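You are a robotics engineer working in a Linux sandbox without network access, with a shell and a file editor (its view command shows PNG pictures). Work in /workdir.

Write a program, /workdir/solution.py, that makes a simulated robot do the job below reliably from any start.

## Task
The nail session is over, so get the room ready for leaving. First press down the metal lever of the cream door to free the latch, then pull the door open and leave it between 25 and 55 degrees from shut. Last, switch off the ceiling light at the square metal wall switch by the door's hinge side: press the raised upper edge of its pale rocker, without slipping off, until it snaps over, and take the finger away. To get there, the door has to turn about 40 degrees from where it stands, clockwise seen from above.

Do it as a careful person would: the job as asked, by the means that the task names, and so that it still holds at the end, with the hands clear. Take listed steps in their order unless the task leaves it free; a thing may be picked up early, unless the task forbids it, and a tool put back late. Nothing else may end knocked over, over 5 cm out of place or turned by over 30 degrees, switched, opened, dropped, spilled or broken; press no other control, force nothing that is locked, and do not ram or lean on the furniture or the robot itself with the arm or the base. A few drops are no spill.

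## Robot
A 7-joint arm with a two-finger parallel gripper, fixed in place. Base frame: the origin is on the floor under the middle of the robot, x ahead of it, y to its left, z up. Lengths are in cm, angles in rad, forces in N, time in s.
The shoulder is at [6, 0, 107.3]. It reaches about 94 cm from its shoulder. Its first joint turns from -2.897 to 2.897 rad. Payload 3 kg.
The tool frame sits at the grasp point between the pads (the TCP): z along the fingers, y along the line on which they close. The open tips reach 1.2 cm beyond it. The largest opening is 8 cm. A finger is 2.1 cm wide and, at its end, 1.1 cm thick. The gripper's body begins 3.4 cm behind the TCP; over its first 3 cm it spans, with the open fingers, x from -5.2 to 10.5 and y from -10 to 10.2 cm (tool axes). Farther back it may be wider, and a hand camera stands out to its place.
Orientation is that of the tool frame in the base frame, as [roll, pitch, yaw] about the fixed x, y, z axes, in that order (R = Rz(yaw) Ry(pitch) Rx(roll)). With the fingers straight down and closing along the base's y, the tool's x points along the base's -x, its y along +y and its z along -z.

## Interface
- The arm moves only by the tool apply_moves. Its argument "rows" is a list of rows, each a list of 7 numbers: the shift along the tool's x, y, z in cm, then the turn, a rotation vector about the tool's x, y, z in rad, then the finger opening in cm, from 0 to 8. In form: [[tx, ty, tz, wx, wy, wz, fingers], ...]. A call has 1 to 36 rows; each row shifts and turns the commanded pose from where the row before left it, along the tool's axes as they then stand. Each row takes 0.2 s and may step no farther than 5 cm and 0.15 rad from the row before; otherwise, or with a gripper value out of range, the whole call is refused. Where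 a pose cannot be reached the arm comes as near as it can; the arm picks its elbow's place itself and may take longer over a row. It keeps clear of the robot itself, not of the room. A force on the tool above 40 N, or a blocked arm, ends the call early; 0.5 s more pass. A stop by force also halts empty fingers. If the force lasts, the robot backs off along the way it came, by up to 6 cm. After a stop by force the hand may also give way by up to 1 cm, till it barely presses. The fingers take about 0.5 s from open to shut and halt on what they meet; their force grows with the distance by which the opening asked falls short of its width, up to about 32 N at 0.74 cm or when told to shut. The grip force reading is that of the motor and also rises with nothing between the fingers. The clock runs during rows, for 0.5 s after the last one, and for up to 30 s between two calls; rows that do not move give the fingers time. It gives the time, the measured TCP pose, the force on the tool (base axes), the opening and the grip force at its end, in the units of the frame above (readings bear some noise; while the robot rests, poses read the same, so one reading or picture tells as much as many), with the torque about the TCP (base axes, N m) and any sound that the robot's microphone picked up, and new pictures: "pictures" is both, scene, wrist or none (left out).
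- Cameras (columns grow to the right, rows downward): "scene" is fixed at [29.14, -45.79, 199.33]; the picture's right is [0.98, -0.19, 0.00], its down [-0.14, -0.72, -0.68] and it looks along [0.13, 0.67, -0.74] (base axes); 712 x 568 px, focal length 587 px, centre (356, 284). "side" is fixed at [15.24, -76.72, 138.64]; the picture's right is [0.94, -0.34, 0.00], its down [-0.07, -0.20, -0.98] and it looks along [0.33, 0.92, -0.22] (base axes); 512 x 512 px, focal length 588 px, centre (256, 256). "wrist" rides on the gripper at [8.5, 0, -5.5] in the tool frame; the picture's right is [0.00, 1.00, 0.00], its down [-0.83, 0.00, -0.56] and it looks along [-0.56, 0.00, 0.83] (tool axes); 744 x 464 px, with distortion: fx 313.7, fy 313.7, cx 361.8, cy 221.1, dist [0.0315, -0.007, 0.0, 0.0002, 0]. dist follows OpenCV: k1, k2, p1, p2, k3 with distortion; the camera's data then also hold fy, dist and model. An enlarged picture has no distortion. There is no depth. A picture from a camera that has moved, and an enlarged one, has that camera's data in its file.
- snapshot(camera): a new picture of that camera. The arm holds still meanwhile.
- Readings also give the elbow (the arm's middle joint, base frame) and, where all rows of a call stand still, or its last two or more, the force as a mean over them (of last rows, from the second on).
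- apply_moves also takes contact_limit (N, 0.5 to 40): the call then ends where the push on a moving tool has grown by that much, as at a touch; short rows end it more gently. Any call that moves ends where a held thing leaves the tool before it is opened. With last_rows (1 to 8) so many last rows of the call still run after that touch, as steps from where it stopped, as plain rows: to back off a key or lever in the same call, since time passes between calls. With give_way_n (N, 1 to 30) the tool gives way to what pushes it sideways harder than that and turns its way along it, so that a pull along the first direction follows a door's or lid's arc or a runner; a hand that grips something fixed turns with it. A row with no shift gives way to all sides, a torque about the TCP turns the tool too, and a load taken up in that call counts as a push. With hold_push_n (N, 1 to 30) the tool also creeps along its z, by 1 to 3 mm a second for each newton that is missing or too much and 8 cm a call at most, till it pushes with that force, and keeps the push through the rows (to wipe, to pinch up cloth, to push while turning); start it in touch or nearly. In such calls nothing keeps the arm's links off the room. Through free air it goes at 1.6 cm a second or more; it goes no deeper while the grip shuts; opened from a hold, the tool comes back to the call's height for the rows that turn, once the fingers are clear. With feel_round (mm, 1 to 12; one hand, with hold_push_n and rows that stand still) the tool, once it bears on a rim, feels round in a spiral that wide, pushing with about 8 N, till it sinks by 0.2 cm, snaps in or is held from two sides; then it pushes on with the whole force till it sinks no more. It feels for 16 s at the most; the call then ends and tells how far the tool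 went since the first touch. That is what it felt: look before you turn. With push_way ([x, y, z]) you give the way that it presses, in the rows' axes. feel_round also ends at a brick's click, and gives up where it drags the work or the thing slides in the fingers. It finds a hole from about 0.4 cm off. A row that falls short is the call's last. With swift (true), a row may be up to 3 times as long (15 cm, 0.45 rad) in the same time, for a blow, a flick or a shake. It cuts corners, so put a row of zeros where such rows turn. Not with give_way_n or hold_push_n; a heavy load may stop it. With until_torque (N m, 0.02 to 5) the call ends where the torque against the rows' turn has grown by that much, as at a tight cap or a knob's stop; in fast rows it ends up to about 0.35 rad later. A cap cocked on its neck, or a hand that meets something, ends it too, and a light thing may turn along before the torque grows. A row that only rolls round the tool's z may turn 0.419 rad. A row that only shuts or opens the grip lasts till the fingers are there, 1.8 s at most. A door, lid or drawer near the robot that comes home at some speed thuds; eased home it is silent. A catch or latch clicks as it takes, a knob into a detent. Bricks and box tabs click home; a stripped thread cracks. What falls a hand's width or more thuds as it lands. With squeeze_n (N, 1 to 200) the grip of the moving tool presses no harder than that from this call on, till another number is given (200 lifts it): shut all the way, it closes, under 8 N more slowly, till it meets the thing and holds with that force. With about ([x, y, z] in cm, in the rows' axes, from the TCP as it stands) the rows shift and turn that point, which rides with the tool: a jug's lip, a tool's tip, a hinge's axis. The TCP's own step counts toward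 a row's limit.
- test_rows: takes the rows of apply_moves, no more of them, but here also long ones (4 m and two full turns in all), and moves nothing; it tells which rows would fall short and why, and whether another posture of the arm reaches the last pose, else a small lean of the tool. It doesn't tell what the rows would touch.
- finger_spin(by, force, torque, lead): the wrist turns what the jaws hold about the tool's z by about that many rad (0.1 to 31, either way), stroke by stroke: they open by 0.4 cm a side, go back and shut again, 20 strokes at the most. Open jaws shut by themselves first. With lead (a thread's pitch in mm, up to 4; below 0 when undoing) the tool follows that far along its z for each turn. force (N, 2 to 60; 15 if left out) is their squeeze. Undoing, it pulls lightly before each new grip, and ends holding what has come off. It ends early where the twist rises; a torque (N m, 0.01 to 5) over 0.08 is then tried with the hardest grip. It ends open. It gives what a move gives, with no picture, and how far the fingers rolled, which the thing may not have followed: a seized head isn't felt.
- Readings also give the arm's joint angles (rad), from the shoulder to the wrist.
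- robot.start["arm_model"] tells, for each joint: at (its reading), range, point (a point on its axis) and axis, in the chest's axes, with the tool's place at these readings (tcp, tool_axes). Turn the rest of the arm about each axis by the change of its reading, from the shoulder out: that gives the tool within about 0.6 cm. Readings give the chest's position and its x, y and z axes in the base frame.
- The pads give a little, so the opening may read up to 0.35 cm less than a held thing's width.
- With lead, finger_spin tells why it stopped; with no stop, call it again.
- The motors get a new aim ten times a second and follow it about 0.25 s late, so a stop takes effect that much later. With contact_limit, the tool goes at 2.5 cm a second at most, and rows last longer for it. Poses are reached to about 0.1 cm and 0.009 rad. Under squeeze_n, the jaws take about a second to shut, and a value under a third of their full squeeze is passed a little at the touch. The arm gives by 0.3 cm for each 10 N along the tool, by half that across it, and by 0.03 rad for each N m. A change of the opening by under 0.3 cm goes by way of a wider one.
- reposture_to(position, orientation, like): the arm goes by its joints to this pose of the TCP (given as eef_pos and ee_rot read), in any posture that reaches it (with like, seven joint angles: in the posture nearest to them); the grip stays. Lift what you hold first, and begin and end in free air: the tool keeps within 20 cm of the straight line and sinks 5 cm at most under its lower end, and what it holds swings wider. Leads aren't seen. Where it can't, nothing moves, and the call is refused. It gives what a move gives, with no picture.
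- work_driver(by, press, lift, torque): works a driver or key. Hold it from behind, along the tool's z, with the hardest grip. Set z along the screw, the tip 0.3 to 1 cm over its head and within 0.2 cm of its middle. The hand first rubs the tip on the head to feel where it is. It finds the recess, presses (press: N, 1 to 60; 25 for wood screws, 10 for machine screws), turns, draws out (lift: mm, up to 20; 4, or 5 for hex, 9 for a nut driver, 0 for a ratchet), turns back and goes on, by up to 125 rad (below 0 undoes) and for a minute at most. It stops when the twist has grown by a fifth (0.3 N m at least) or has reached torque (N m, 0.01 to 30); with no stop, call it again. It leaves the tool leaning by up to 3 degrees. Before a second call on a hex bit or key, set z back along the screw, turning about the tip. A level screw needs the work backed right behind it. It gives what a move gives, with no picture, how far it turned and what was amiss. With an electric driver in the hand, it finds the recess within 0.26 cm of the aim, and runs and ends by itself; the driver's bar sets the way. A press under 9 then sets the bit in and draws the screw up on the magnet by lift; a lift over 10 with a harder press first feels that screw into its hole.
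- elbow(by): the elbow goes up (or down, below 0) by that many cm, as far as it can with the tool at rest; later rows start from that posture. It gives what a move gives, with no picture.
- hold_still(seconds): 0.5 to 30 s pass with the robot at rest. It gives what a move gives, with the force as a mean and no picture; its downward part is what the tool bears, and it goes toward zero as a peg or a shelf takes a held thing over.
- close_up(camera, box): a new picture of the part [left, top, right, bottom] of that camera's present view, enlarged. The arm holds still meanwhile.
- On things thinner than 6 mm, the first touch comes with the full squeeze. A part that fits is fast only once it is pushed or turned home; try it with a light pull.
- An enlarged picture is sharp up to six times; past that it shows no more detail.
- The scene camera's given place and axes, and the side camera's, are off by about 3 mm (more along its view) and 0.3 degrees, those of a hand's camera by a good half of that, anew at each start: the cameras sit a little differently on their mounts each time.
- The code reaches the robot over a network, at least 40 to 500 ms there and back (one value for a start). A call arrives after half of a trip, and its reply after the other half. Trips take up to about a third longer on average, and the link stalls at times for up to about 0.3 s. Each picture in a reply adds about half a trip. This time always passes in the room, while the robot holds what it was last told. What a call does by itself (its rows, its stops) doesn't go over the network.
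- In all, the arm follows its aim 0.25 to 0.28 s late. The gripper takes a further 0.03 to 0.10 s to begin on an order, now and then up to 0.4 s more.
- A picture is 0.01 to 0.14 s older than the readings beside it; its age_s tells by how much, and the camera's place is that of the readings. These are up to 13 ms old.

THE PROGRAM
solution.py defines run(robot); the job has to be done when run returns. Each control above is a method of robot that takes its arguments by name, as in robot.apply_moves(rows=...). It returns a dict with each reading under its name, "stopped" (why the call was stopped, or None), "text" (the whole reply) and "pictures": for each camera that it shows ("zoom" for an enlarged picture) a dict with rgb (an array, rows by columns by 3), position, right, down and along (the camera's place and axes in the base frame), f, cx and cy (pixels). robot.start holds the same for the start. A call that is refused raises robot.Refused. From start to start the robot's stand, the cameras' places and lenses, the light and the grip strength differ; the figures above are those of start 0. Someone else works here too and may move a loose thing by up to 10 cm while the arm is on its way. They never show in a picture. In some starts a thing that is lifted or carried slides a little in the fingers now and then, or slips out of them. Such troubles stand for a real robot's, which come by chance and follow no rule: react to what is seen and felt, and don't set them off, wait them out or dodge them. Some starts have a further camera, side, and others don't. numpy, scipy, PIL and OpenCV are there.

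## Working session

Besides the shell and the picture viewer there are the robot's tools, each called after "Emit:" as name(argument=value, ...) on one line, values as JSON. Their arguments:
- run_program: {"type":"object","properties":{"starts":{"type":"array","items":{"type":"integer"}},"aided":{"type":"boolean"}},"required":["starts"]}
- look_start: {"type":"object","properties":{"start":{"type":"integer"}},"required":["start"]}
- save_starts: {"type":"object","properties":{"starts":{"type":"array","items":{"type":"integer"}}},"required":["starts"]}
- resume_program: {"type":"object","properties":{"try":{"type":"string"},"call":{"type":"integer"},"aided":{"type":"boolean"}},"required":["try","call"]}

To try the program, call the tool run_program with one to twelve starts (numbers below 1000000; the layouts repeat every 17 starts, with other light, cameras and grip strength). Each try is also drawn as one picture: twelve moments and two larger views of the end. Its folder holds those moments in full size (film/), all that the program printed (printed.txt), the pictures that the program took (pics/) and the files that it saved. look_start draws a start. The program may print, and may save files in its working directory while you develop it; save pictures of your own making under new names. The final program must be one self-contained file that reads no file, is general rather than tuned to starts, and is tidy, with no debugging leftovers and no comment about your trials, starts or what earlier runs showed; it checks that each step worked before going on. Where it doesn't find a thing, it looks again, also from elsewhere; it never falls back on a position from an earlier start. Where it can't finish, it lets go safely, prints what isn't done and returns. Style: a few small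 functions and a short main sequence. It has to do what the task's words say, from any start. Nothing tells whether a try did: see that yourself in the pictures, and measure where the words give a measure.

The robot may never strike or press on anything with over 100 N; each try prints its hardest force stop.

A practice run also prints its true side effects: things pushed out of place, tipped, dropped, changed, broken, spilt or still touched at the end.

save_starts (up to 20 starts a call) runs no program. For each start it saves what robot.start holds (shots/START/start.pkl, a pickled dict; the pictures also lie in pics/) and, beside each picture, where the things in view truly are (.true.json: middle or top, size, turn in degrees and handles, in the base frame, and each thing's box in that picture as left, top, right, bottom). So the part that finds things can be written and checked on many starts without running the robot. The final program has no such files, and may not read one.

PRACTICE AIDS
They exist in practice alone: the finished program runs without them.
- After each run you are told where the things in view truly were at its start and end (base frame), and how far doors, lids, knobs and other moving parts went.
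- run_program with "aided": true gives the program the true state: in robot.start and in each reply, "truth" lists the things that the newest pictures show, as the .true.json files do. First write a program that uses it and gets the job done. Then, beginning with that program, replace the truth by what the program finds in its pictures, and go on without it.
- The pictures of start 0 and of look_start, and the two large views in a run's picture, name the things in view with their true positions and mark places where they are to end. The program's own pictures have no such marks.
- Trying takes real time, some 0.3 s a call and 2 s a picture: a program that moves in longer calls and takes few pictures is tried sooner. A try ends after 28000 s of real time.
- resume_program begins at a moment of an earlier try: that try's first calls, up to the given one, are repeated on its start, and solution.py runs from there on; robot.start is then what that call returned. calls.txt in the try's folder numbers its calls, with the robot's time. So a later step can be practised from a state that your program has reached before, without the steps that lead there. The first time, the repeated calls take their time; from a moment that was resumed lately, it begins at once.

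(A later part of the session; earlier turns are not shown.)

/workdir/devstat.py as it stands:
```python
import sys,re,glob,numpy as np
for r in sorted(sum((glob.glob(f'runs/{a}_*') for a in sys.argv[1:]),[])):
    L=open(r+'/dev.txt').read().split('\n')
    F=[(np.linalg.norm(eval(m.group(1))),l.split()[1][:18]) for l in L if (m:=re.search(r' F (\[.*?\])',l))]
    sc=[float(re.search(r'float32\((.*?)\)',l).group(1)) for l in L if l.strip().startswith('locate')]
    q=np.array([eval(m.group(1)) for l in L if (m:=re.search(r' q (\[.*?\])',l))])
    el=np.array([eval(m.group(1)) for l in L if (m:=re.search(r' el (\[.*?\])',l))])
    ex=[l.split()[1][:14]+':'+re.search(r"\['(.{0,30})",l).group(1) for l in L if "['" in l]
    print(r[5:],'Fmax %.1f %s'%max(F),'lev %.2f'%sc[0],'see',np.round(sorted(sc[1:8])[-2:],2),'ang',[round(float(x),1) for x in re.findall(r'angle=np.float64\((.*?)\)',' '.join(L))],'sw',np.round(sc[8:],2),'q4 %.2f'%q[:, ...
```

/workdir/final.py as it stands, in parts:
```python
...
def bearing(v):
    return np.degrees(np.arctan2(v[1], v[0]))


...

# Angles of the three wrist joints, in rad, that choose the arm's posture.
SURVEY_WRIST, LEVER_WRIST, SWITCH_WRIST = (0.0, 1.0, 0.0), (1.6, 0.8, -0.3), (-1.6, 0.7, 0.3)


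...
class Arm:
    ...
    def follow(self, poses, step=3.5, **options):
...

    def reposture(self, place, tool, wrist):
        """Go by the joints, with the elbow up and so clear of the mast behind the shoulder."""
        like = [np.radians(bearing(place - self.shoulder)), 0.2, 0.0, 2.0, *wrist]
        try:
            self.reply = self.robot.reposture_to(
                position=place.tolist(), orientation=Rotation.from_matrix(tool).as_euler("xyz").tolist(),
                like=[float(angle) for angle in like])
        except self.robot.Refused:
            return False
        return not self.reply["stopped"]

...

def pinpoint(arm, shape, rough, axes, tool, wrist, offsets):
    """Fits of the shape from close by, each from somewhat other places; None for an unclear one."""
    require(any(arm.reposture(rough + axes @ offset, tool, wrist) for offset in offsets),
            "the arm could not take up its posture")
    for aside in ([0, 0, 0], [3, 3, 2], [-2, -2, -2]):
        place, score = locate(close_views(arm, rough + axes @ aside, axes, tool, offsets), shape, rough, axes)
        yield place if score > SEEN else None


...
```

Emit:
run_program(starts=[20010,20002,20009,20004], aided=true)

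```text
start 20010: the program ran to its end; ended at 118 s after 57 calls; force stops 0; side effects: none; picture: runs/013_start20010/film.png
truly, at the start (base frame, cm): door lever middle [99.7, 16.5, 102.1], turned to -0.0 degrees (shut 0.0, open 40.0); door middle [79.3, 36.9, 99.9], turned to 0.0 degrees (shut 0.0, open 100.0); light switch rocker middle [30.7, 80.2, 119.3], turned to 7.0 degrees (shut -7.0, open 7.0)
truly, at the end (base frame, cm): door lever middle [60.7, -4.3, 102.1], turned to -0.0 degrees (shut 0.0, open 40.0); door middle [57.2, 24.3, 99.9], turned to 37.9 degrees (shut 0.0, open 100.0); light switch rocker middle [30.7, 80.2, 119.3], turned to -7.0 degrees (shut -7.0, open 7.0)
truly, parts that move: door lever turns from 0 (shut) to 40 (open) degrees: -0 at the start, -0 to 35.6 on the way, -0 at the end; door turns from 0 (shut) to 100 (open) degrees: 0 at the start, 0 to 37.9 on the way, 37.9 at the end; light switch rocker turns from -7 (shut) to 7 (open) degrees: 7 at the start, -7 to 7 on the way, -7 at the end
Done: the door stands at 38 degrees and the light is off.

start 20002: the program ran to its end; ended at 107 s after 57 calls; force stops 0; side effects: none; picture: runs/013_start20002/film.png
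truly, at the start (base frame, cm): door lever middle [99.7, 16.5, 102.1], turned to -0.0 degrees (shut 0.0, open 40.0); door middle [79.3, 36.9, 99.9], turned to 0.0 degrees (shut 0.0, open 100.0); light switch rocker middle [30.7, 80.2, 119.3], turned to 7.0 degrees (shut -7.0, open 7.0)
truly, at the end (base frame, cm): door lever middle [60.9, -4.3, 102.1], turned to -0.0 degrees (shut 0.0, open 40.0); door middle [57.3, 24.4, 99.9], turned to 37.7 degrees (shut 0.0, open 100.0); light switch rocker middle [30.7, 80.2, 119.3], turned to -7.0 degrees (shut -7.0, open 7.0)
truly, parts that move: door lever turns from 0 (shut) to 40 (open) degrees: -0 at the start, -0 to 35.9 on the way, -0 at the end; door turns from 0 (shut) to 100 (open) degrees: 0 at the start, 0 to 37.7 on the way, 37.7 at the end; light switch rocker turns from -7 (shut) to 7 (open) degrees: 7 at the start, -7 to 7 on the way, -7 at the end
Done: the door stands at 38 degrees and the light is off.

start 20009: the program ran to its end; ended at 112 s after 57 calls; force stops 0; side effects: none; picture: runs/013_start20009/film.png
truly, at the start (base frame, cm): door lever middle [96.2, 20.0, 102.1], turned to -0.0 degrees (shut 0.0, open 40.0); door middle [75.8, 40.4, 99.9], turned to 0.0 degrees (shut 0.0, open 100.0); light switch rocker middle [27.1, 83.7, 119.3], turned to 7.0 degrees (shut -7.0, open 7.0)
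truly, at the end (base frame, cm): door lever middle [56.8, -0.8, 102.1], turned to -0.0 degrees (shut 0.0, open 40.0); door middle [53.4, 27.8, 99.9], turned to 38.2 degrees (shut 0.0, open 100.0); light switch rocker middle [27.1, 83.7, 119.3], turned to -7.0 degrees (shut -7.0, open 7.0)
truly, parts that move: door lever turns from 0 (shut) to 40 (open) degrees: -0 at the start, -0 to 35.9 on the way, -0 at the end; door turns from 0 (shut) to 100 (open) degrees: 0 at the start, 0 to 38.2 on the way, 38.2 at the end; light switch rocker turns from -7 (shut) to 7 (open) degrees: 7 at the start, -7 to 7 on the way, -7 at the end
Done: the door stands at 38 degrees and the light is off.

start 20004: the program ran to its end; ended at 110 s after 57 calls; force stops 0; side effects: none; picture: runs/013_start20004/film.png
truly, at the start (base frame, cm): door lever middle [92.7, 16.5, 102.1], turned to -0.0 degrees (shut 0.0, open 40.0); door middle [72.3, 36.9, 99.9], turned to 0.0 degrees (shut 0.0, open 100.0); light switch rocker middle [23.6, 80.2, 119.3], turned to 7.0 degrees (shut -7.0, open 7.0)
truly, at the end (base frame, cm): door lever middle [53.5, -4.3, 102.1], turned to -0.0 degrees (shut 0.0, open 40.0); door middle [50.0, 24.3, 99.9], turned to 38.1 degrees (shut 0.0, open 100.0); light switch rocker middle [23.6, 80.2, 119.3], turned to -7.0 degrees (shut -7.0, open 7.0)
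truly, parts that move: door lever turns from 0 (shut) to 40 (open) degrees: -0 at the start, -0 to 36 on the way, -0 at the end; door turns from 0 (shut) to 100 (open) degrees: 0 at the start, 0 to 38.2 on the way, 38.1 at the end; light switch rocker turns from -7 (shut) to 7 (open) degrees: 7 at the start, -7 to 7 on the way, -7 at the end
Done: the door stands at 38 degrees and the light is off.
```

```bash
cd /workdir && for s in 20010 20002 20009 20004; do echo == $s; grep -E "^(1|3|5|15|28|31|33|35|37|38|40|50) " runs/013_start$s/dev.txt | sed 's/ F \[[^]]*\] o [0-9.]*//' | cut -c1-140; done; python devstat.py 013 | cut -c1-130
```

```text
== 20010
1 reposture<wall_views<find_door<w 3.2 [25.44, 41.23, 131.98] q [1.28, -0.65, -0.05, 2.29, -0.4, 0.9, 0.6] el [3.0, -12.0, 137.0] 
3 reposture<wall_views<find_door<w 7.0 [68.51, -2.02, 132.02] q [0.81, -0.05, -0.96, 1.65, 0.56, 1.13, -1.08] el [13.0, -2.0, 139.0] 
5 reposture<pinpoint<find_door<w 10.4 [82.29, 1.1, 117.33] q [-0.13, 0.4, -0.0, 1.51, 1.21, 0.96, -0.08] el [26.0, -3.0, 133.0] 
15 arc<swing<unlatch<open_door 30.0 [86.48, 9.2, 97.15] q [-0.09, 0.74, 0.31, 1.44, 1.93, 0.19, -1.42] el [33.0, 0.0, 125.0] 
28 arc<swing<open_door 66.1 [52.22, -0.49, 102.25] q [-0.28, -0.34, 0.3, 2.69, 2.41, 0.39, -0.92] el [4.0, 3.0, 140.0] 
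31 move<shift<back_off<open_door 71.8 [47.94, -1.65, 104.72] q [-0.19, -0.55, 0.21, 2.82, 2.22, 0.36, -0.7] el [-3.0, 4.0, 138.0] 
33 move<close_views<see_door<w 75.0 [48.47, -6.06, 114.32] q [-0.11, -0.71, 0.02, 2.79, 1.54, 0.31, -0.12] el [-8.0, 2.0, 137.0] 
35 move<close_views<see_door<w 76.7 [48.33, -5.99, 110.67] q [-0.1, -0.64, 0.02, 2.79, 1.82, 0.3, -0.41] el [-6.0, 2.0, 138.0] 
37 leave_door 85.2 [30.27, 35.02, 110.32] q [0.49, -0.73, 0.45, 2.83, 1.85, 0.6, -0.28] el [-9.0, -4.0, 136.0] 
38 reposture<wall_views<find_rocker 89.3 [24.7, 42.16, 132.01] q [1.29, -0.63, -0.04, 2.27, -0.4, 0.9, 0.62] el [3.0, -11.0, 138.0] 
40 reposture<pinpoint<find_rocker 92.8 [17.42, 64.32, 131.28] q [1.61, -0.1, -0.11, 1.95, -1.59, 0.7, 0.18] el [7.0, 5.0, 140.0] 
50 move<press_rocker<switch_off 109.6 [29.98, 78.93, 120.49] q [1.35, 0.49, -0.07, 1.4, -1.67, 0.49, 0.27] el [11.0, 21.0, 131.0] ['heard: c
== 20002
1 reposture<wall_views<find_door<w 3.8 [25.84, 41.07, 131.99] q [1.28, -0.65, -0.06, 2.29, -0.4, 0.9, 0.6] el [3.0, -12.0, 137.0] 
3 reposture<wall_views<find_door<w 7.2 [68.77, -2.27, 132.01] q [0.34, -0.02, -0.51, 1.64, 0.6, 1.15, -1.1] el [13.0, -2.0, 139.0] 
5 reposture<pinpoint<find_door<w 10.2 [82.81, 1.16, 117.43] q [-0.21, 0.42, 0.11, 1.49, 1.15, 0.92, -0.06] el [26.0, -4.0, 133.0] 
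15 arc<swing<unlatch<open_door 27.9 [87.12, 9.19, 97.05] q [-0.18, 0.79, 0.45, 1.4, 1.84, 0.13, -1.42] el [34.0, -1.0, 124.0] 
28 arc<swing<open_door 61.9 [52.92, -0.72, 102.03] q [-0.37, -0.32, 0.38, 2.68, 2.39, 0.42, -0.88] el [5.0, 4.0, 140.0] 
31 move<shift<back_off<open_door 65.8 [48.67, -1.81, 104.43] q [-0.31, -0.53, 0.32, 2.81, 2.21, 0.41, -0.67] el [-2.0, 5.0, 138.0] 
33 move<close_views<see_door<w 68.8 [49.17, -5.78, 114.35] q [-0.24, -0.69, 0.14, 2.77, 1.6, 0.38, -0.13] el [-7.0, 4.0, 137.0] 
35 move<close_views<see_door<w 70.1 [49.22, -5.71, 110.17] q [-0.25, -0.61, 0.14, 2.78, 1.85, 0.38, -0.4] el [-5.0, 4.0, 138.0] 
37 leave_door 78.8 [31.14, 35.63, 110.12] q [0.36, -0.73, 0.56, 2.81, 1.89, 0.66, -0.27] el [-10.0, -2.0, 136.0] 
38 reposture<wall_views<find_rocker 82.8 [25.38, 42.35, 132.05] q [1.28, -0.62, -0.04, 2.26, -0.41, 0.89, 0.62] el [3.0, -11.0, 138.0] 
40 reposture<pinpoint<find_rocker 86.0 [18.12, 64.62, 131.17] q [1.62, -0.09, -0.13, 1.93, -1.58, 0.7, 0.18] el [7.0, 5.0, 139.0] 
50 move<press_rocker<switch_off 100.1 [29.84, 79.07, 120.52] q [1.38, 0.49, -0.09, 1.4, -1.67, 0.5, 0.28] el [11.0, 22.0, 131.0] ['heard: cl
== 20009
1 reposture<wall_views<find_door<w 3.3 [22.81, 44.06, 132.02] q [1.32, -0.59, -0.01, 2.24, -0.43, 0.92, 0.69] el [3.0, -10.0, 138.0] 
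3 reposture<wall_views<find_door<w 6.9 [65.98, 0.8, 131.93] q [0.71, -0.18, -0.75, 1.78, 0.45, 1.05, -0.99] el [10.0, -4.0, 140.0] 
5 reposture<pinpoint<find_door<w 10.1 [79.41, 4.91, 117.44] q [0.03, 0.3, -0.11, 1.66, 1.28, 0.9, -0.12] el [23.0, -1.0, 135.0] 
15 arc<swing<unlatch<open_door 29.4 [83.82, 12.67, 97.15] q [0.12, 0.65, 0.09, 1.54, 2.14, 0.26, -1.48] el [31.0, 4.0, 127.0] 
28 arc<swing<open_door 65.0 [48.93, 2.56, 101.98] q [-0.09, -0.43, 0.2, 2.76, 2.56, 0.33, -1.02] el [1.0, 2.0, 139.0] 
31 move<shift<back_off<open_door 69.2 [44.82, 1.46, 104.47] q [0.02, -0.64, 0.11, 2.88, 2.4, 0.23, -0.84] el [-6.0, 1.0, 138.0] 
33 move<close_views<see_door<w 72.8 [45.13, -2.94, 114.23] q [0.76, -0.96, -0.52, 2.76, 1.84, -0.36, -0.57] el [-7.0, -18.0, 132.0] 
35 move<close_views<see_door<w 74.4 [45.1, -2.99, 110.54] q [0.32, -0.79, -0.23, 2.84, 1.94, -0.0, -0.55] el [-9.0, -7.0, 135.0] 
37 leave_door 80.0 [26.19, 33.61, 110.51] q [1.05, -0.79, 0.09, 2.9, 1.8, 0.24, -0.28] el [-3.0, -14.0, 135.0] 
38 reposture<wall_views<find_rocker 83.9 [21.24, 45.8, 131.98] q [1.35, -0.55, 0.0, 2.21, -0.45, 0.92, 0.73] el [4.0, -9.0, 138.0] 
40 reposture<pinpoint<find_rocker 87.2 [14.77, 68.48, 131.27] q [1.59, 0.02, -0.03, 1.8, -1.53, 0.75, 0.15] el [6.0, 9.0, 138.0] 
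50 move<press_rocker<switch_off 103.8 [26.07, 82.84, 120.45] q [1.42, 0.6, -0.06, 1.25, -1.58, 0.56, 0.18] el [10.0, 24.0, 129.0] ['heard: c
== 20004
1 reposture<wall_views<find_door<w 3.5 [18.83, 40.45, 132.0] q [1.42, -0.73, -0.02, 2.32, -0.48, 1.0, 0.78] el [4.0, -15.0, 136.0] 
3 reposture<wall_views<find_door<w 7.0 [61.81, -2.93, 131.97] q [0.83, -0.4, -0.85, 1.9, 0.24, 1.03, -0.91] el [6.0, -10.0, 138.0] 
5 reposture<pinpoint<find_door<w 10.2 [75.39, 0.98, 117.69] q [0.42, 0.22, -0.62, 1.8, 1.36, 1.03, -0.2] el [20.0, 1.0, 137.0] 
15 arc<swing<unlatch<open_door 28.8 [80.38, 9.14, 97.04] q [0.52, 0.58, -0.46, 1.77, 2.23, 0.51, -1.37] el [28.0, 9.0, 130.0] 
28 arc<swing<open_door 63.5 [45.81, -0.89, 101.81] q [0.25, -0.54, -0.27, 2.83, 2.53, 0.24, -1.22] el [-3.0, -5.0, 138.0] 
31 move<shift<back_off<open_door 69.5 [41.57, -2.07, 104.32] q [0.3, -0.8, -0.33, 2.92, 2.41, 0.07, -1.12] el [-10.0, -7.0, 135.0] 
33 move<close_views<see_door<w 72.6 [41.93, -5.82, 114.18] q [0.64, -1.03, -0.57, 2.69, 2.29, -0.38, -1.15] el [-10.0, -18.0, 129.0] 
35 move<close_views<see_door<w 74.1 [42.11, -6.14, 109.95] q [0.52, -0.97, -0.56, 2.79, 2.25, -0.21, -1.12] el [-11.0, -15.0, 131.0] 
37 leave_door 79.8 [24.59, 31.7, 109.98] q [1.72, -0.95, -0.56, 2.78, 2.31, -0.2, -1.18] el [14.0, -21.0, 132.0] 
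38 reposture<wall_views<find_rocker 84.5 [18.22, 42.62, 132.01] q [1.45, -0.66, -0.02, 2.27, -0.49, 1.0, 0.8] el [5.0, -13.0, 138.0] 
40 reposture<pinpoint<find_rocker 87.6 [11.34, 64.44, 131.07] q [1.72, -0.1, -0.09, 1.94, -1.54, 0.84, 0.18] el [6.0, 5.0, 140.0] 
50 move<press_rocker<switch_off 102.0 [22.69, 79.13, 120.33] q [1.48, 0.44, -0.06, 1.47, -1.67, 0.62, 0.3] el [9.0, 21.0, 132.0] ['heard: cl
013_start20002 Fmax 6.9 arc<swing<open_doo lev 0.56 see [0.43 0.56] ang [37.6] sw [0.6  0.47 0.6 ] q4 2.81 mast 16 None 0 ["move<p
013_start20004 Fmax 8.4 arc<swing<unlatch< lev 0.57 see [0.4  0.54] ang [37.7] sw [0.6  0.48 0.62] q4 2.92 mast 22 None 0 ["move<p
013_start20009 Fmax 10.5 arc<swing<open_doo lev 0.56 see [0.4  0.52] ang [37.9] sw [0.59 0.47 0.62] q4 2.90 mast 19 None 0 ["move<
013_start20010 Fmax 9.2 arc<turn_lever<unl lev 0.54 see [0.43 0.55] ang [37.6] sw [0.59 0.47 0.59] q4 2.83 mast 18 None 0 ["move<p
```

```bash
cd /workdir && python - <<'EOF'
s=open('final.py').read()
def rep(a,b):
    global s
    assert s.count(a)==1,(a,s.count(a)); s=s.replace(a,b)
rep('''# Angles of the three wrist joints, in rad, that choose the arm's posture.
SURVEY_WRIST, LEVER_WRIST, SWITCH_WRIST = (0.0, 1.0, 0.0), (1.6, 0.8, -0.3), (-1.6, 0.7, 0.3)
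''','''# Joint angles in rad, the first counted from the hand's bearing. They keep the elbow up and clear of
# the robot's mast, and leave the wrist room for the moves that follow.
SURVEY_POSTURE = (0.0, 0.2, 0.0, 2.0, 0.0, 1.0, 0.0)
LEVER_POSTURE = (0.25, 0.35, -0.45, 1.6, 1.35, 1.0, -0.15)
SWITCH_POSTURE = (0.0, 0.2, 0.0, 2.0, -1.6, 0.7, 0.3)
''')
s=s.replace('_WRIST','_POSTURE')
rep('''    def reposture(self, place, tool, wrist):
        """Go by the joints, with the elbow up and so clear of the mast behind the shoulder."""
        like = [np.radians(bearing(place - self.shoulder)), 0.2, 0.0, 2.0, *wrist]
''','''    def reposture(self, place, tool, posture):
        """Go by the joints, to a posture like the given one; False if refused or stopped."""
        like = [posture[0] + float(np.radians(bearing(place - self.shoulder))), *posture[1:]]
''')
rep('''            self.reply = self.robot.reposture_to(
                position=place.tolist(), orientation=Rotation.from_matrix(tool).as_euler("xyz").tolist(),
                like=[float(angle) for angle in like])
''','''            self.reply = self.robot.reposture_to(
                position=place.tolist(), orientation=Rotation.from_matrix(tool).as_euler("xyz").tolist(), like=like)
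''')
rep("tool, wrist, offsets):","tool, posture, offsets):")
rep("tool, wrist) for","tool, posture) for")
open('final.py','w').write(s)
EOF
awk 'length>118' final.py; cat final.py dev_tail.py > solution.py; python -c "import solution"
```

```text
(no output)
```

Emit:
run_program(starts=[20010,20002,20009,20004], aided=true)

```text
start 20010: the program ran to its end; ended at 118 s after 57 calls; force stops 0; side effects: none; picture: runs/014_start20010/film.png
truly, at the start (base frame, cm): door lever middle [99.7, 16.5, 102.1], turned to -0.0 degrees (shut 0.0, open 40.0); door middle [79.3, 36.9, 99.9], turned to 0.0 degrees (shut 0.0, open 100.0); light switch rocker middle [30.7, 80.2, 119.3], turned to 7.0 degrees (shut -7.0, open 7.0)
truly, at the end (base frame, cm): door lever middle [60.8, -4.3, 102.1], turned to -0.0 degrees (shut 0.0, open 40.0); door middle [57.2, 24.3, 99.9], turned to 37.9 degrees (shut 0.0, open 100.0); light switch rocker middle [30.7, 80.2, 119.3], turned to -7.0 degrees (shut -7.0, open 7.0)
truly, parts that move: door lever turns from 0 (shut) to 40 (open) degrees: -0 at the start, -0 to 35.9 on the way, -0 at the end; door turns from 0 (shut) to 100 (open) degrees: 0 at the start, 0 to 37.9 on the way, 37.9 at the end; light switch rocker turns from -7 (shut) to 7 (open) degrees: 7 at the start, -7 to 7 on the way, -7 at the end
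Done: the door stands at 38 degrees and the light is off.

start 20002: the program ran to its end; ended at 108 s after 57 calls; force stops 0; side effects: none; picture: runs/014_start20002/film.png
truly, at the start (base frame, cm): door lever middle [99.7, 16.5, 102.1], turned to -0.0 degrees (shut 0.0, open 40.0); door middle [79.3, 36.9, 99.9], turned to 0.0 degrees (shut 0.0, open 100.0); light switch rocker middle [30.7, 80.2, 119.3], turned to 7.0 degrees (shut -7.0, open 7.0)
truly, at the end (base frame, cm): door lever middle [60.8, -4.3, 102.1], turned to -0.0 degrees (shut 0.0, open 40.0); door middle [57.2, 24.3, 99.9], turned to 37.8 degrees (shut 0.0, open 100.0); light switch rocker middle [30.7, 80.2, 119.3], turned to -7.0 degrees (shut -7.0, open 7.0)
truly, parts that move: door lever turns from 0 (shut) to 40 (open) degrees: -0 at the start, -0 to 35.8 on the way, -0 at the end; door turns from 0 (shut) to 100 (open) degrees: 0 at the start, 0 to 37.9 on the way, 37.8 at the end; light switch rocker turns from -7 (shut) to 7 (open) degrees: 7 at the start, -7 to 7 on the way, -7 at the end
Done: the door stands at 38 degrees and the light is off.

start 20009: the program ran to its end; ended at 117 s after 57 calls; force stops 0; side effects: none; picture: runs/014_start20009/film.png
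truly, at the start (base frame, cm): door lever middle [96.2, 20.0, 102.1], turned to -0.0 degrees (shut 0.0, open 40.0); door middle [75.8, 40.4, 99.9], turned to 0.0 degrees (shut 0.0, open 100.0); light switch rocker middle [27.1, 83.7, 119.3], turned to 7.0 degrees (shut -7.0, open 7.0)
truly, at the end (base frame, cm): door lever middle [57.2, -0.8, 102.1], turned to -0.0 degrees (shut 0.0, open 40.0); door middle [53.6, 27.9, 99.9], turned to 37.9 degrees (shut 0.0, open 100.0); light switch rocker middle [27.1, 83.7, 119.3], turned to -7.0 degrees (shut -7.0, open 7.0)
truly, parts that move: door lever turns from 0 (shut) to 40 (open) degrees: -0 at the start, -0 to 36.3 on the way, -0 at the end; door turns from 0 (shut) to 100 (open) degrees: 0 at the start, 0 to 37.9 on the way, 37.9 at the end; light switch rocker turns from -7 (shut) to 7 (open) degrees: 7 at the start, -7 to 7 on the way, -7 at the end
Done: the door stands at 38 degrees and the light is off.

start 20004: the program ran to its end; ended at 110 s after 57 calls; force stops 0; side effects: none; picture: runs/014_start20004/film.png
truly, at the start (base frame, cm): door lever middle [92.7, 16.5, 102.1], turned to -0.0 degrees (shut 0.0, open 40.0); door middle [72.3, 36.9, 99.9], turned to 0.0 degrees (shut 0.0, open 100.0); light switch rocker middle [23.6, 80.2, 119.3], turned to 7.0 degrees (shut -7.0, open 7.0)
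truly, at the end (base frame, cm): door lever middle [53.4, -4.4, 102.1], turned to -0.0 degrees (shut 0.0, open 40.0); door middle [49.9, 24.3, 99.9], turned to 38.2 degrees (shut 0.0, open 100.0); light switch rocker middle [23.6, 80.2, 119.3], turned to -7.0 degrees (shut -7.0, open 7.0)
truly, parts that move: door lever turns from 0 (shut) to 40 (open) degrees: -0 at the start, -0 to 36 on the way, -0 at the end; door turns from 0 (shut) to 100 (open) degrees: 0 at the start, 0 to 38.2 on the way, 38.2 at the end; light switch rocker turns from -7 (shut) to 7 (open) degrees: 7 at the start, -7 to 7 on the way, -7 at the end
Done: the door stands at 38 degrees and the light is off.
```

```bash
cd /workdir && for s in 20010 20002 20009 20004; do echo == $s; grep -E "^(5|15|28|31|33|35|37) " runs/014_start$s/dev.txt | sed 's/ F \[[^]]*\] o [0-9.]*//' | cut -c1-140; done; python devstat.py 014 | cut -c1-130
```

```text
== 20010
5 reposture<pinpoint<find_door<w 10.4 [82.43, 1.04, 117.24] q [0.19, 0.44, -0.42, 1.5, 1.36, 1.06, -0.11] el [27.0, 0.0, 133.0] 
15 arc<swing<unlatch<open_door 29.8 [86.44, 9.16, 97.06] q [0.31, 0.72, -0.23, 1.49, 2.04, 0.4, -1.23] el [32.0, 7.0, 126.0] 
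28 arc<swing<open_door 66.4 [52.24, -0.49, 102.24] q [0.19, -0.32, -0.18, 2.66, 2.46, 0.3, -1.08] el [4.0, -2.0, 140.0] 
31 move<shift<back_off<open_door 71.4 [48.05, -1.68, 104.62] q [0.22, -0.52, -0.22, 2.76, 2.34, 0.21, -0.97] el [-2.0, -4.0, 139.0] 
33 move<close_views<see_door<w 74.6 [48.56, -5.81, 114.31] q [0.82, -0.89, -0.67, 2.64, 1.84, -0.34, -0.69] el [-4.0, -18.0, 132.0] 
35 move<close_views<see_door<w 76.3 [48.29, -5.8, 110.53] q [0.43, -0.7, -0.44, 2.73, 1.92, 0.0, -0.66] el [-6.0, -9.0, 137.0] 
37 leave_door 85.5 [30.49, 34.8, 110.41] q [1.1, -0.65, -0.07, 2.79, 1.8, 0.25, -0.43] el [1.0, -11.0, 138.0] 
== 20002
5 reposture<pinpoint<find_door<w 10.1 [82.33, 0.98, 117.84] q [0.18, 0.43, -0.4, 1.5, 1.35, 1.05, -0.1] el [26.0, 0.0, 133.0] 
15 arc<swing<unlatch<open_door 28.1 [87.29, 9.03, 97.22] q [0.29, 0.74, -0.22, 1.45, 2.03, 0.39, -1.22] el [33.0, 6.0, 125.0] 
28 arc<swing<open_door 63.6 [52.87, -1.01, 101.99] q [0.16, -0.3, -0.17, 2.64, 2.5, 0.31, -1.12] el [5.0, -1.0, 140.0] 
31 move<shift<back_off<open_door 67.4 [48.63, -2.1, 104.54] q [0.23, -0.5, -0.24, 2.74, 2.38, 0.21, -1.02] el [-1.0, -4.0, 139.0] 
33 move<close_views<see_door<w 70.1 [49.26, -5.8, 114.11] q [0.79, -0.84, -0.66, 2.64, 1.84, -0.28, -0.67] el [-4.0, -17.0, 133.0] 
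35 move<close_views<see_door<w 71.4 [49.07, -5.95, 110.2] q [0.44, -0.66, -0.45, 2.7, 1.95, 0.02, -0.7] el [-4.0, -9.0, 137.0] 
37 leave_door 79.7 [30.98, 35.65, 110.3] q [1.12, -0.6, -0.09, 2.76, 1.84, 0.23, -0.46] el [2.0, -10.0, 138.0] 
== 20009
5 reposture<pinpoint<find_door<w 10.3 [79.41, 4.83, 117.36] q [0.3, 0.32, -0.44, 1.66, 1.37, 0.98, -0.14] el [23.0, 1.0, 135.0] 
15 arc<swing<unlatch<open_door 29.8 [83.48, 12.59, 97.06] q [0.41, 0.66, -0.28, 1.59, 2.2, 0.39, -1.36] el [30.0, 8.0, 128.0] 
28 arc<swing<open_door 66.5 [49.16, 2.71, 102.05] q [0.2, -0.41, -0.12, 2.73, 2.67, 0.27, -1.24] el [1.0, -2.0, 140.0] 
31 move<shift<back_off<open_door 70.8 [45.04, 1.69, 104.49] q [0.24, -0.62, -0.16, 2.82, 2.59, 0.16, -1.17] el [-5.0, -4.0, 138.0] 
33 move<close_views<see_door<w 74.4 [45.36, -2.77, 114.37] q [0.61, -0.85, -0.49, 2.64, 2.32, -0.26, -1.06] el [-7.0, -14.0, 134.0] 
35 move<close_views<see_door<w 76.0 [45.36, -2.58, 110.46] q [0.47, -0.77, -0.41, 2.73, 2.32, -0.08, -1.04] el [-8.0, -10.0, 135.0] 
37 leave_door 82.8 [26.66, 33.62, 110.77] q [1.54, -0.78, -0.39, 2.74, 2.26, -0.09, -0.96] el [9.0, -17.0, 135.0] 
== 20004
5 reposture<pinpoint<find_door<w 10.0 [75.12, 0.62, 117.82] q [0.09, 0.18, -0.26, 1.81, 1.29, 0.98, -0.18] el [20.0, -1.0, 137.0] 
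15 arc<swing<unlatch<open_door 28.4 [80.21, 9.02, 97.12] q [0.26, 0.54, -0.15, 1.75, 2.21, 0.41, -1.48] el [29.0, 5.0, 130.0] 
28 arc<swing<open_door 64.1 [45.7, -0.97, 101.87] q [0.03, -0.54, -0.02, 2.87, 2.41, 0.31, -0.99] el [-3.0, -0.0, 138.0] 
31 move<shift<back_off<open_door 69.6 [41.39, -2.2, 104.28] q [0.16, -0.8, -0.15, 2.98, 2.21, 0.14, -0.82] el [-11.0, -4.0, 135.0] 
33 move<close_views<see_door<w 72.6 [41.82, -5.78, 114.19] q [0.73, -1.1, -0.57, 2.74, 2.07, -0.45, -0.91] el [-10.0, -20.0, 128.0] 
35 move<close_views<see_door<w 74.1 [41.91, -6.31, 110.02] q [0.58, -1.03, -0.56, 2.86, 1.98, -0.26, -0.84] el [-11.0, -16.0, 129.0] 
37 leave_door 80.5 [24.57, 31.6, 110.09] q [1.77, -1.01, -0.56, 2.84, 2.05, -0.24, -0.91] el [15.0, -22.0, 130.0] 
014_start20002 Fmax 9.3 arc<swing<open_doo lev 0.57 see [0.43 0.57] ang [37.7] sw [0.6  0.48 0.6 ] q4 2.76 mast 24 None 0 ["arc<tu
014_start20004 Fmax 6.7 arc<swing<open_doo lev 0.58 see [0.41 0.55] ang [37.7] sw [0.6  0.48 0.62] q4 2.98 mast 22 None 0 ["move<p
014_start20009 Fmax 6.5 arc<swing<open_doo lev 0.56 see [0.41 0.54] ang [37.9] sw [0.6  0.48 0.62] q4 2.82 mast 22 None 0 ["arc<tu
014_start20010 Fmax 8.0 arc<swing<open_doo lev 0.55 see [0.44 0.56] ang [37.7] sw [0.59 0.47 0.59] q4 2.79 mast 24 None 0 ["move<p
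```

```bash
cd /workdir && cp final.py solution.py && wc solution.py && cat solution.py | head -420
```

```text
  504  2730 22022 solution.py
"""Open the door by its lever, then switch off the light beside its hinges.

Everything is found with the wrist camera. Lengths are in cm, angles in degrees, forces in N.
The axes of a wall or door are: to the right as seen from the room, up, and out into the room.
"""
from dataclasses import dataclass

import cv2
import numpy as np
from scipy.spatial.transform import Rotation

UP = np.array([0.0, 0.0, 1.0])
DOOR_GOAL = 38.0            # a wider swing leaves the folded arm no room to back off
DOOR_GOOD = (30.0, 50.0)
DOOR_WIDTHS = (60.0, 110.0)
LATCH_CLEAR = 5.0           # door angle at which the latch has passed the frame
STRAIN_RELIEF = 0.03        # cm that the hand yields for each N
STAND_BACK = 5.0            # from the grip on the lever to where the fingers are clear of it
SEEN = 0.38                 # least edge score at which a shape counts as found
LEVER_PRESSES = (38.0, 40.0, 42.0)      # angle for each attempt
ROCKER_FORCES = (5.0, 8.0, 12.0)        # force limit for each attempt


class Trouble(Exception):
    """A step could not be done."""


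def require(done, complaint):
    if not done:
        raise Trouble(complaint)


# ---------------------------------------------------------------- geometry

def rotation(axis, degrees):
    return Rotation.from_rotvec(np.multiply(axis, np.radians(degrees))).as_matrix()


def unit(v):
    return v / np.linalg.norm(v, axis=-1, keepdims=True)


def grid(*spans):
    return np.stack(np.meshgrid(*spans, indexing="ij"), -1).reshape(-1, len(spans))


def steps(total, step):
    """Evenly spaced values up to total, at most step apart."""
    return np.linspace(0, total, int(np.ceil(abs(total) / step)) + 1)[1:]


def bearing(v):
    return np.degrees(np.arctan2(v[1], v[0]))


def facing(axes, camera_side, dip, yaw=0.0):
    """Tool orientation with the fingers toward a wall, turned left by yaw and down by dip."""
    x, z = axes @ camera_side, -axes[:, 2]
    return rotation(axes[:, 0], -dip) @ rotation(UP, yaw) @ np.c_[x, np.cross(z, x), z]


def lever_tool(axes):
    """Fingers above and below the bar, slanted so that the wrist can follow the whole swing."""
    return rotation(axes[:, 2], LEVER_DROOP) @ facing(axes, [-1, 0, 0], dip=28, yaw=8)


def switch_tool(axes):
    """One finger above the other, dipped so that the upper tip touches first."""
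    return facing(axes, [1, 0, 0], dip=12)


def rectangle(half_width, bottom, top, depth, lean=0.0):
    corners = np.array([[-half_width, bottom], [half_width, bottom], [half_width, top], [-half_width, top]])
    corners = np.c_[corners, depth + corners[:, 1] * np.tan(np.radians(lean))]
    return [(corners[i - 1], corners[i], 0.0) for i in range(4)]


def rod(a, b, radius):
    return [(np.array(a), np.array(b), side * radius) for side in (1, -1)]


# Shapes are lists of edges (from, to, radius), in wall axes about the part's pivot.
LEVER = (rectangle(2.05, -9.25, 5.85, 0.4)
         + rod([-11.6, -0.25, 5.75], [-6.2, 0.25, 5.75], 0.78)
         + rod([-5.4, 0.25, 5.75], [-0.8, -0.05, 5.75], 0.78))
SWITCH_ON, SWITCH_OFF = (rectangle(4.22, -4.27, 4.27, -0.55) + rectangle(2.17, -2.72, 2.78, 0.33, lean)
                         for lean in (6, -6))
LEVER_GRIP = np.array([-8.5, 0.1, 5.6])
LEVER_DROOP = 3.5           # slope of the bar's outer half
HINGE_STANDOFF = 0.35       # from the door's face to the hinge pin
SWITCH_STANDOFF = 1.6       # from the door's face to the rocker's pivot
ROCKER_AIM = 1.25           # height of the TCP over the rocker's pivot

# Places of the TCP for close views, about the part's pivot.
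LEVER_LOOKS = [[-5.5, 16, 21.5], [-2.5, 0, 19.5]]
SWITCH_LOOKS = [[2, 12, 20], [2, -5, 20], [-3, 4, 17]]

# Joint angles in rad, the first counted from the hand's bearing. They keep the elbow up and clear of
# the robot's mast, and leave the wrist room for the moves that follow.
SURVEY_POSTURE = (0.0, 0.2, 0.0, 2.0, 0.0, 1.0, 0.0)
LEVER_POSTURE = (0.25, 0.35, -0.45, 1.6, 1.35, 1.0, -0.15)
SWITCH_POSTURE = (0.0, 0.2, 0.0, 2.0, -1.6, 0.7, 0.3)


@dataclass
class Wall:
    axes: np.ndarray
    corner: np.ndarray      # where the doorway ends on the lever's side, on the floor


@dataclass
class Door:
    hinge: np.ndarray
    shut_axes: np.ndarray
    pivot: np.ndarray       # of the lever, where it is now
    angle: float = 0.0

    @property
    def axes(self):
        return rotation(UP, -self.angle) @ self.shut_axes

    def swung(self, degrees):
        pivot = self.hinge + rotation(UP, -degrees) @ (self.pivot - self.hinge)
        return Door(self.hinge, self.shut_axes, pivot, self.angle + degrees)

    def swing_between(self, before, after):
        """How far the door has opened, given one of its points before and after."""
        return (bearing(before - self.hinge) - bearing(after - self.hinge) + 180) % 360 - 180

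    def grip_pose(self):
        return self.pivot + self.axes @ LEVER_GRIP, lever_tool(self.axes)


# ---------------------------------------------------------------- seeing

class View:
    """A wrist picture, undistorted and without the rows that show the fingers.

    The larger the coarseness, the farther an edge may lie from where a shape expects it.
    """

    def __init__(self, pic, coarseness=1.0):
        lens = np.array([[pic["f"], 0, pic["cx"]], [0, pic.get("fy", pic["f"]), pic["cy"]], [0, 0, 1]])
        self.place = np.array(pic["position"], float)
        self.matrix = lens @ np.array([pic["right"], pic["down"], pic["along"]])
        rgb = cv2.undistort(pic["rgb"], lens, np.array(pic.get("dist", np.zeros(5)), float))
        rgb = rgb[:int(lens[1, 2] + 0.24 * lens[1, 1])]
        self.log_colour = cv2.GaussianBlur(np.log(rgb + np.float32(8)), (0, 0), 0.8 * coarseness)
        gy, gx = np.gradient(self.log_colour * coarseness, axis=(0, 1))
        self.gradients = np.dstack([(g * h).mean(2) for g, h in ((gx, gx), (gx, gy), (gy, gy))])

    def pixels(self, points):
        p = (points - self.place) @ self.matrix.T
        return p[..., :2] / np.maximum(p[..., 2:], 1e-3)

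    def shows(self, points):
        pixels = self.pixels(points)
        return np.all((pixels > 10) & (pixels < np.subtract(self.log_colour.shape[1::-1], 2)), axis=-1)

    @staticmethod
    def sample(image, pixels):
        parts = np.array_split(pixels.astype(np.float32), len(pixels) // 30000 + 1)
        return np.concatenate([cv2.remap(image, part, None, cv2.INTER_LINEAR) for part in parts])

    def colour(self, points):
        return self.sample(self.log_colour, self.pixels(points)[:, None])[:, 0]

    def edge(self, a, b, count=12):
        """How clearly, from 0 to 1, an edge runs from each point of a to that of b."""
        a, b = self.pixels(a), self.pixels(b)
        xx, xy, yy = np.moveaxis(self.sample(self.gradients, np.linspace(a, b, count, axis=1)), -1, 0)
        dx, dy = unit(b - a + 1e-9).T[..., None].astype(np.float32)
        across = dy * dy * xx - 2 * dx * dy * xy + dx * dx * yy
        strength = np.maximum(np.sqrt(np.abs(across)) - np.sqrt(np.abs(xx + yy - across)), 0)
        return (strength / (strength + 0.05)).mean(1)


def best_match(views, shape, places, axes):
    """The place at which the views show the shape best, and its edge score."""
    total = 0
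    for view in views:
        for a, b, radius in shape:
            a, b = places + axes @ a, places + axes @ b
            outline = radius * unit(np.cross(b - a, a - view.place)) if radius else 0
            total = total + np.log(view.edge(a + outline, b + outline) + 0.03)
    return places[total.argmax()], np.exp(total.max() / (len(views) * len(shape)))


def locate(views, shape, place, axes):
    """Fit the shape in three dimensions near a rough place."""
    for span in (np.linspace(-2.4, 2.4, 25), np.linspace(-0.3, 0.3, 13)):
        place, score = best_match(views, shape, place + grid(span, span, span) @ axes.T, axes)
    return place, score


def spot_on_wall(view, shape, foot, axes, along):
    """Rough place of the shape on the wall above foot, within the span along it, or None."""
    places = foot + grid(np.arange(*along, 0.25), np.arange(75, 150, 0.25), [0.0]) @ axes.T
    places = places[view.shows(places)]
    if len(places) == 0:
        return None
    place, _ = best_match([view], shape, places, axes)
    near = np.linspace(-0.6, 0.6, 9)
    place, score = best_match([view], shape, place + grid(near, near, 3 * near) @ axes.T, axes)
    return place if score > SEEN else None


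def spot_doorway(view):
    """The longest line on which the brown floor meets pale paint, or None."""
    below = view.place * [1, 1, 0]
    offsets = grid(np.arange(-129.5, 130), np.arange(-129.5, 130), [0.0])
    near, far = (below + offsets + k * unit(offsets) for k in (-1.5, 1.5))
    rise = view.colour(far) - view.colour(near)
    points = offsets[view.shows(near) & view.shows(far) & (rise[:, 2] > 0.45) & (rise[:, 2] - rise[:, 0] > 0.12)]
    normals = np.array([rotation(UP, yaw)[:, 0] for yaw in range(360)])
    votes = np.array([np.histogram(points @ normal, np.arange(10, 131))[0] for normal in normals])
    votes = votes[:, :-2] + votes[:, 1:-1] + votes[:, 2:]
    yaw, distance = np.unravel_index(votes.argmax(), votes.shape)
    if votes.max() < 120:
        return None
    inward, middle = normals[yaw], distance + 11.5
    along = np.cross(inward, UP)
    run = np.sort(points[np.abs(points @ inward - middle) < 2.5] @ along)
    run = max(np.split(run, np.flatnonzero(np.diff(run) > 8) + 1), key=len)
    if np.ptp(run) < DOOR_WIDTHS[0]:
        return None
    run = run[run > run[-1] - np.mean(DOOR_WIDTHS)]
    shifts = middle + grid(np.arange(-2.5, 2.5, 0.05), np.arange(-2.5, 2.5, 0.05))
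    a, b = (below + s * along + shifts[:, k, None] * inward for k, s in enumerate((run[0] + 9, run[-1] - 9)))
    best = view.edge(a, b, count=60).argmax()
    along = unit(b[best] - a[best])
    return Wall(np.c_[along, UP, np.cross(along, UP)], b[best] + 9 * along)


def spot_hinge_gap(view, wall):
    """The floor point under the line where the white frame meets the cream leaf, or None."""
    along, heights = np.arange(-DOOR_WIDTHS[1], -DOOR_WIDTHS[0], 0.2), np.arange(95, 120, 1.0)
    points = wall.corner + grid(along, heights, [0.0]) @ wall.axes.T
    colour = view.colour(points).reshape(len(along), -1, 3)
    whiteness = np.median(colour[..., 2] - colour[..., 0], axis=1)
    kernel = np.repeat([-1, 0, 1], [13, 3, 13]) / 13
    in_view = view.shows(points).reshape(len(along), -1).all(1)
    fall = np.convolve(whiteness, kernel, "same")
    fall[np.convolve(in_view, np.ones_like(kernel), "same") < len(kernel)] = 0
    return wall.corner + along[fall.argmax()] * wall.axes[:, 0] if fall.max() > 0.06 else None


# ---------------------------------------------------------------- moving

class Arm:
    """The robot's controls in base-frame poses, with its latest readings."""

    def __init__(self, robot):
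        self.robot, self.reply, self.fingers = robot, robot.start, 8.0
        self.shoulder = np.add(robot.start["chest position"], robot.start["arm_model"]["point"][0])

    @property
    def pose(self):
        return np.array(self.reply["eef_pos"]), Rotation.from_euler("xyz", self.reply["ee_rot"]).as_matrix()

    @property
    def holds_bar(self):
        return 1.0 < self.reply["opening"] < 2.4

    def send(self, rows, **options):
        """Run the rows; False if they were stopped or fell short."""
        for first in range(0, len(rows), 36):
            self.reply = self.robot.apply_moves(rows=rows[first:first + 36], **options)
            if self.reply["stopped"] or "out of reach" in self.reply["text"]:
                return False
        return True

    def follow(self, poses, step=3.5, **options):
        (place, tool), rows = self.pose, []
        for next_place, next_tool in poses:
            shift, turn = next_place - place, Rotation.from_matrix(tool.T @ next_tool).as_rotvec()
            count = int(max(np.linalg.norm(shift) / step, np.linalg.norm(turn) / 0.12)) + 1
            for _ in range(count):
                rows.append((np.r_[tool.T @ shift, turn] / count).tolist() + [self.fingers])
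                tool = tool @ Rotation.from_rotvec(turn / count).as_matrix()
            place = next_place
        return self.send(rows, **options)

    def move(self, place, tool, **options):
        return self.follow([(place, tool)], **options)

    def shift(self, by, **options):
        place, tool = self.pose
        return self.move(place + by, tool, **options)

    def arc(self, centre, axis, angles, **options):
        place, tool = self.pose
        turns = [rotation(axis, angle) for angle in angles]
        return self.follow([(centre + turn @ (place - centre), turn @ tool) for turn in turns], **options)

    def reposture(self, place, tool, posture):
        """Go by the joints, to a posture like the given one; False if refused or stopped."""
        like = [posture[0] + float(np.radians(bearing(place - self.shoulder))), *posture[1:]]
        try:
            self.reply = self.robot.reposture_to(
                position=place.tolist(), orientation=Rotation.from_matrix(tool).as_euler("xyz").tolist(), like=like)
        except self.robot.Refused:
            return False
        return not self.reply["stopped"]

    def grip(self, opening):
        self.fingers = opening
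        self.send([[0, 0, 0, 0, 0, 0, opening]] * 3)

    def back_off(self):
        """Loosen the fingers, draw them straight back, then open them wide."""
        self.grip(min(self.reply["opening"] + 3.0, 8.0))
        self.shift(-STAND_BACK * self.pose[1][:, 2], step=1.5)
        self.grip(8.0)

    def look(self, coarseness=1.0):
        return View(self.robot.snapshot(camera="wrist")["pictures"]["wrist"], coarseness)


# ---------------------------------------------------------------- finding

def first_found(results, what):
    for result in results:
        if result is not None:
            return result
    raise Trouble(f"{what} was not found")


def floor_views(arm):
    """The first picture, then more as they are needed, with the hand turned on the spot."""
    yield View(arm.robot.start["pictures"]["wrist"])
    for turn in (25, 25, -75, -25):
        arm.arc(arm.pose[0], UP, [turn])
        yield arm.look()


def wall_views(arm, axes, foot):
    """Views of the wall above foot from one place after another, taken as they are needed."""
    for offset in ([0, 132, 33], [-10, 126, 30], [-5, 142, 36], [8, 132, 36], [-16, 132, 28]):
        if arm.reposture(foot + axes @ offset, facing(axes, [0, -1, 0], dip=50), SURVEY_POSTURE):
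            yield arm.look()


def close_views(arm, centre, axes, tool, offsets, coarseness=1.0):
    views = []
    for offset in offsets:
        require(arm.move(centre + axes @ offset, tool), "the hand could not get to where it looks from")
        views.append(arm.look(coarseness))
    return views


def pinpoint(arm, shape, rough, axes, tool, posture, offsets):
    """Fits of the shape from close by, each from somewhat other places; None for an unclear one."""
    require(any(arm.reposture(rough + axes @ offset, tool, posture) for offset in offsets),
            "the arm could not take up its posture")
    for aside in ([0, 0, 0], [3, 3, 2], [-2, -2, -2]):
        place, score = locate(close_views(arm, rough + axes @ aside, axes, tool, offsets), shape, rough, axes)
        yield place if score > SEEN else None


def find_door(arm):
    wall = first_found(map(spot_doorway, floor_views(arm)), "the doorway")
    axes, (right, _, out) = wall.axes, wall.axes.T
    gap = first_found((spot_hinge_gap(view, wall)
                       for view in wall_views(arm, axes, wall.corner - np.mean(DOOR_WIDTHS) * right)),
                      "the door's hinge side")
    pivot = first_found((spot_on_wall(view, LEVER, wall.corner, axes, (-45, 5))
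                         for view in wall_views(arm, axes, wall.corner - 24 * right)), "the lever")
    pivot = first_found(pinpoint(arm, LEVER, pivot, axes, lever_tool(axes), LEVER_POSTURE, LEVER_LOOKS),
                        "the lever")
    return Door(gap + ((pivot - gap) @ out + HINGE_STANDOFF) * out, axes, pivot)


def see_door(arm, door):
    """The door as its lever shows it to stand, given how it is thought to."""
    guesses = [door.swung(turn) for turn in range(-9, 10, 3)]
    place, tool = door.grip_pose()
    for offsets in ([[4.5, 10, 0], [4.5, 6, 0]], [[4, 2, 0], [3.5, 7, 0]]):
        views = close_views(arm, place - STAND_BACK * tool[:, 2], door.axes, tool, offsets, coarseness=1.8)
        pivot, score = max((locate(views, LEVER, guess.pivot, guess.axes) for guess in guesses),
                           key=lambda fit: fit[1])
        if score > SEEN:
            return Door(door.hinge, door.shut_axes, pivot, door.angle + door.swing_between(door.pivot, pivot))
    raise Trouble("the lever was not found again to check the door's angle")


def find_rocker(arm, door):
    axes = door.shut_axes
    foot = door.hinge - HINGE_STANDOFF * axes[:, 2]
    pivot = first_found((spot_on_wall(view, SWITCH_ON, foot + SWITCH_STANDOFF * axes[:, 2], axes, (-70, -8))
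                         for view in wall_views(arm, axes, foot - 3 * axes[:, 0])), "the light switch")
    return first_found(pinpoint(arm, SWITCH_ON, pivot, axes, switch_tool(axes), SWITCH_POSTURE, SWITCH_LOOKS),
                       "the light switch")


# ---------------------------------------------------------------- the door

def take_lever(arm, door):
    """Close the fingers on the bar and let the hand settle where the bar draws it; False on a miss."""
    place, tool = door.grip_pose()
    arm.fingers = 5.0
    if not (arm.move(place - STAND_BACK * tool[:, 2], tool) and arm.move(place, tool, step=1, contact_limit=8)):
        return False
    before = arm.pose[0]
    arm.grip(0.0)
    drawn = arm.pose[0] - before
    door.pivot = door.pivot + drawn
    return arm.shift(drawn) and arm.holds_bar


def turn_lever(arm, door, goal, step, force):
    """Turn the held lever to an angle below its rest; False if it resists or has slipped out."""
    out = door.axes[:, 2]
    angle = np.degrees(Rotation.from_matrix(arm.pose[1] @ door.grip_pose()[1].T).as_rotvec() @ out)
    return arm.holds_bar and arm.arc(door.pivot, out, steps(goal - angle, step), contact_limit=force)


def swing(arm, door, goal):
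    """Pull the door round by the held lever, stage by stage, yielding to any strain."""
    for angle in door.angle + steps(goal - door.angle, 7):
```

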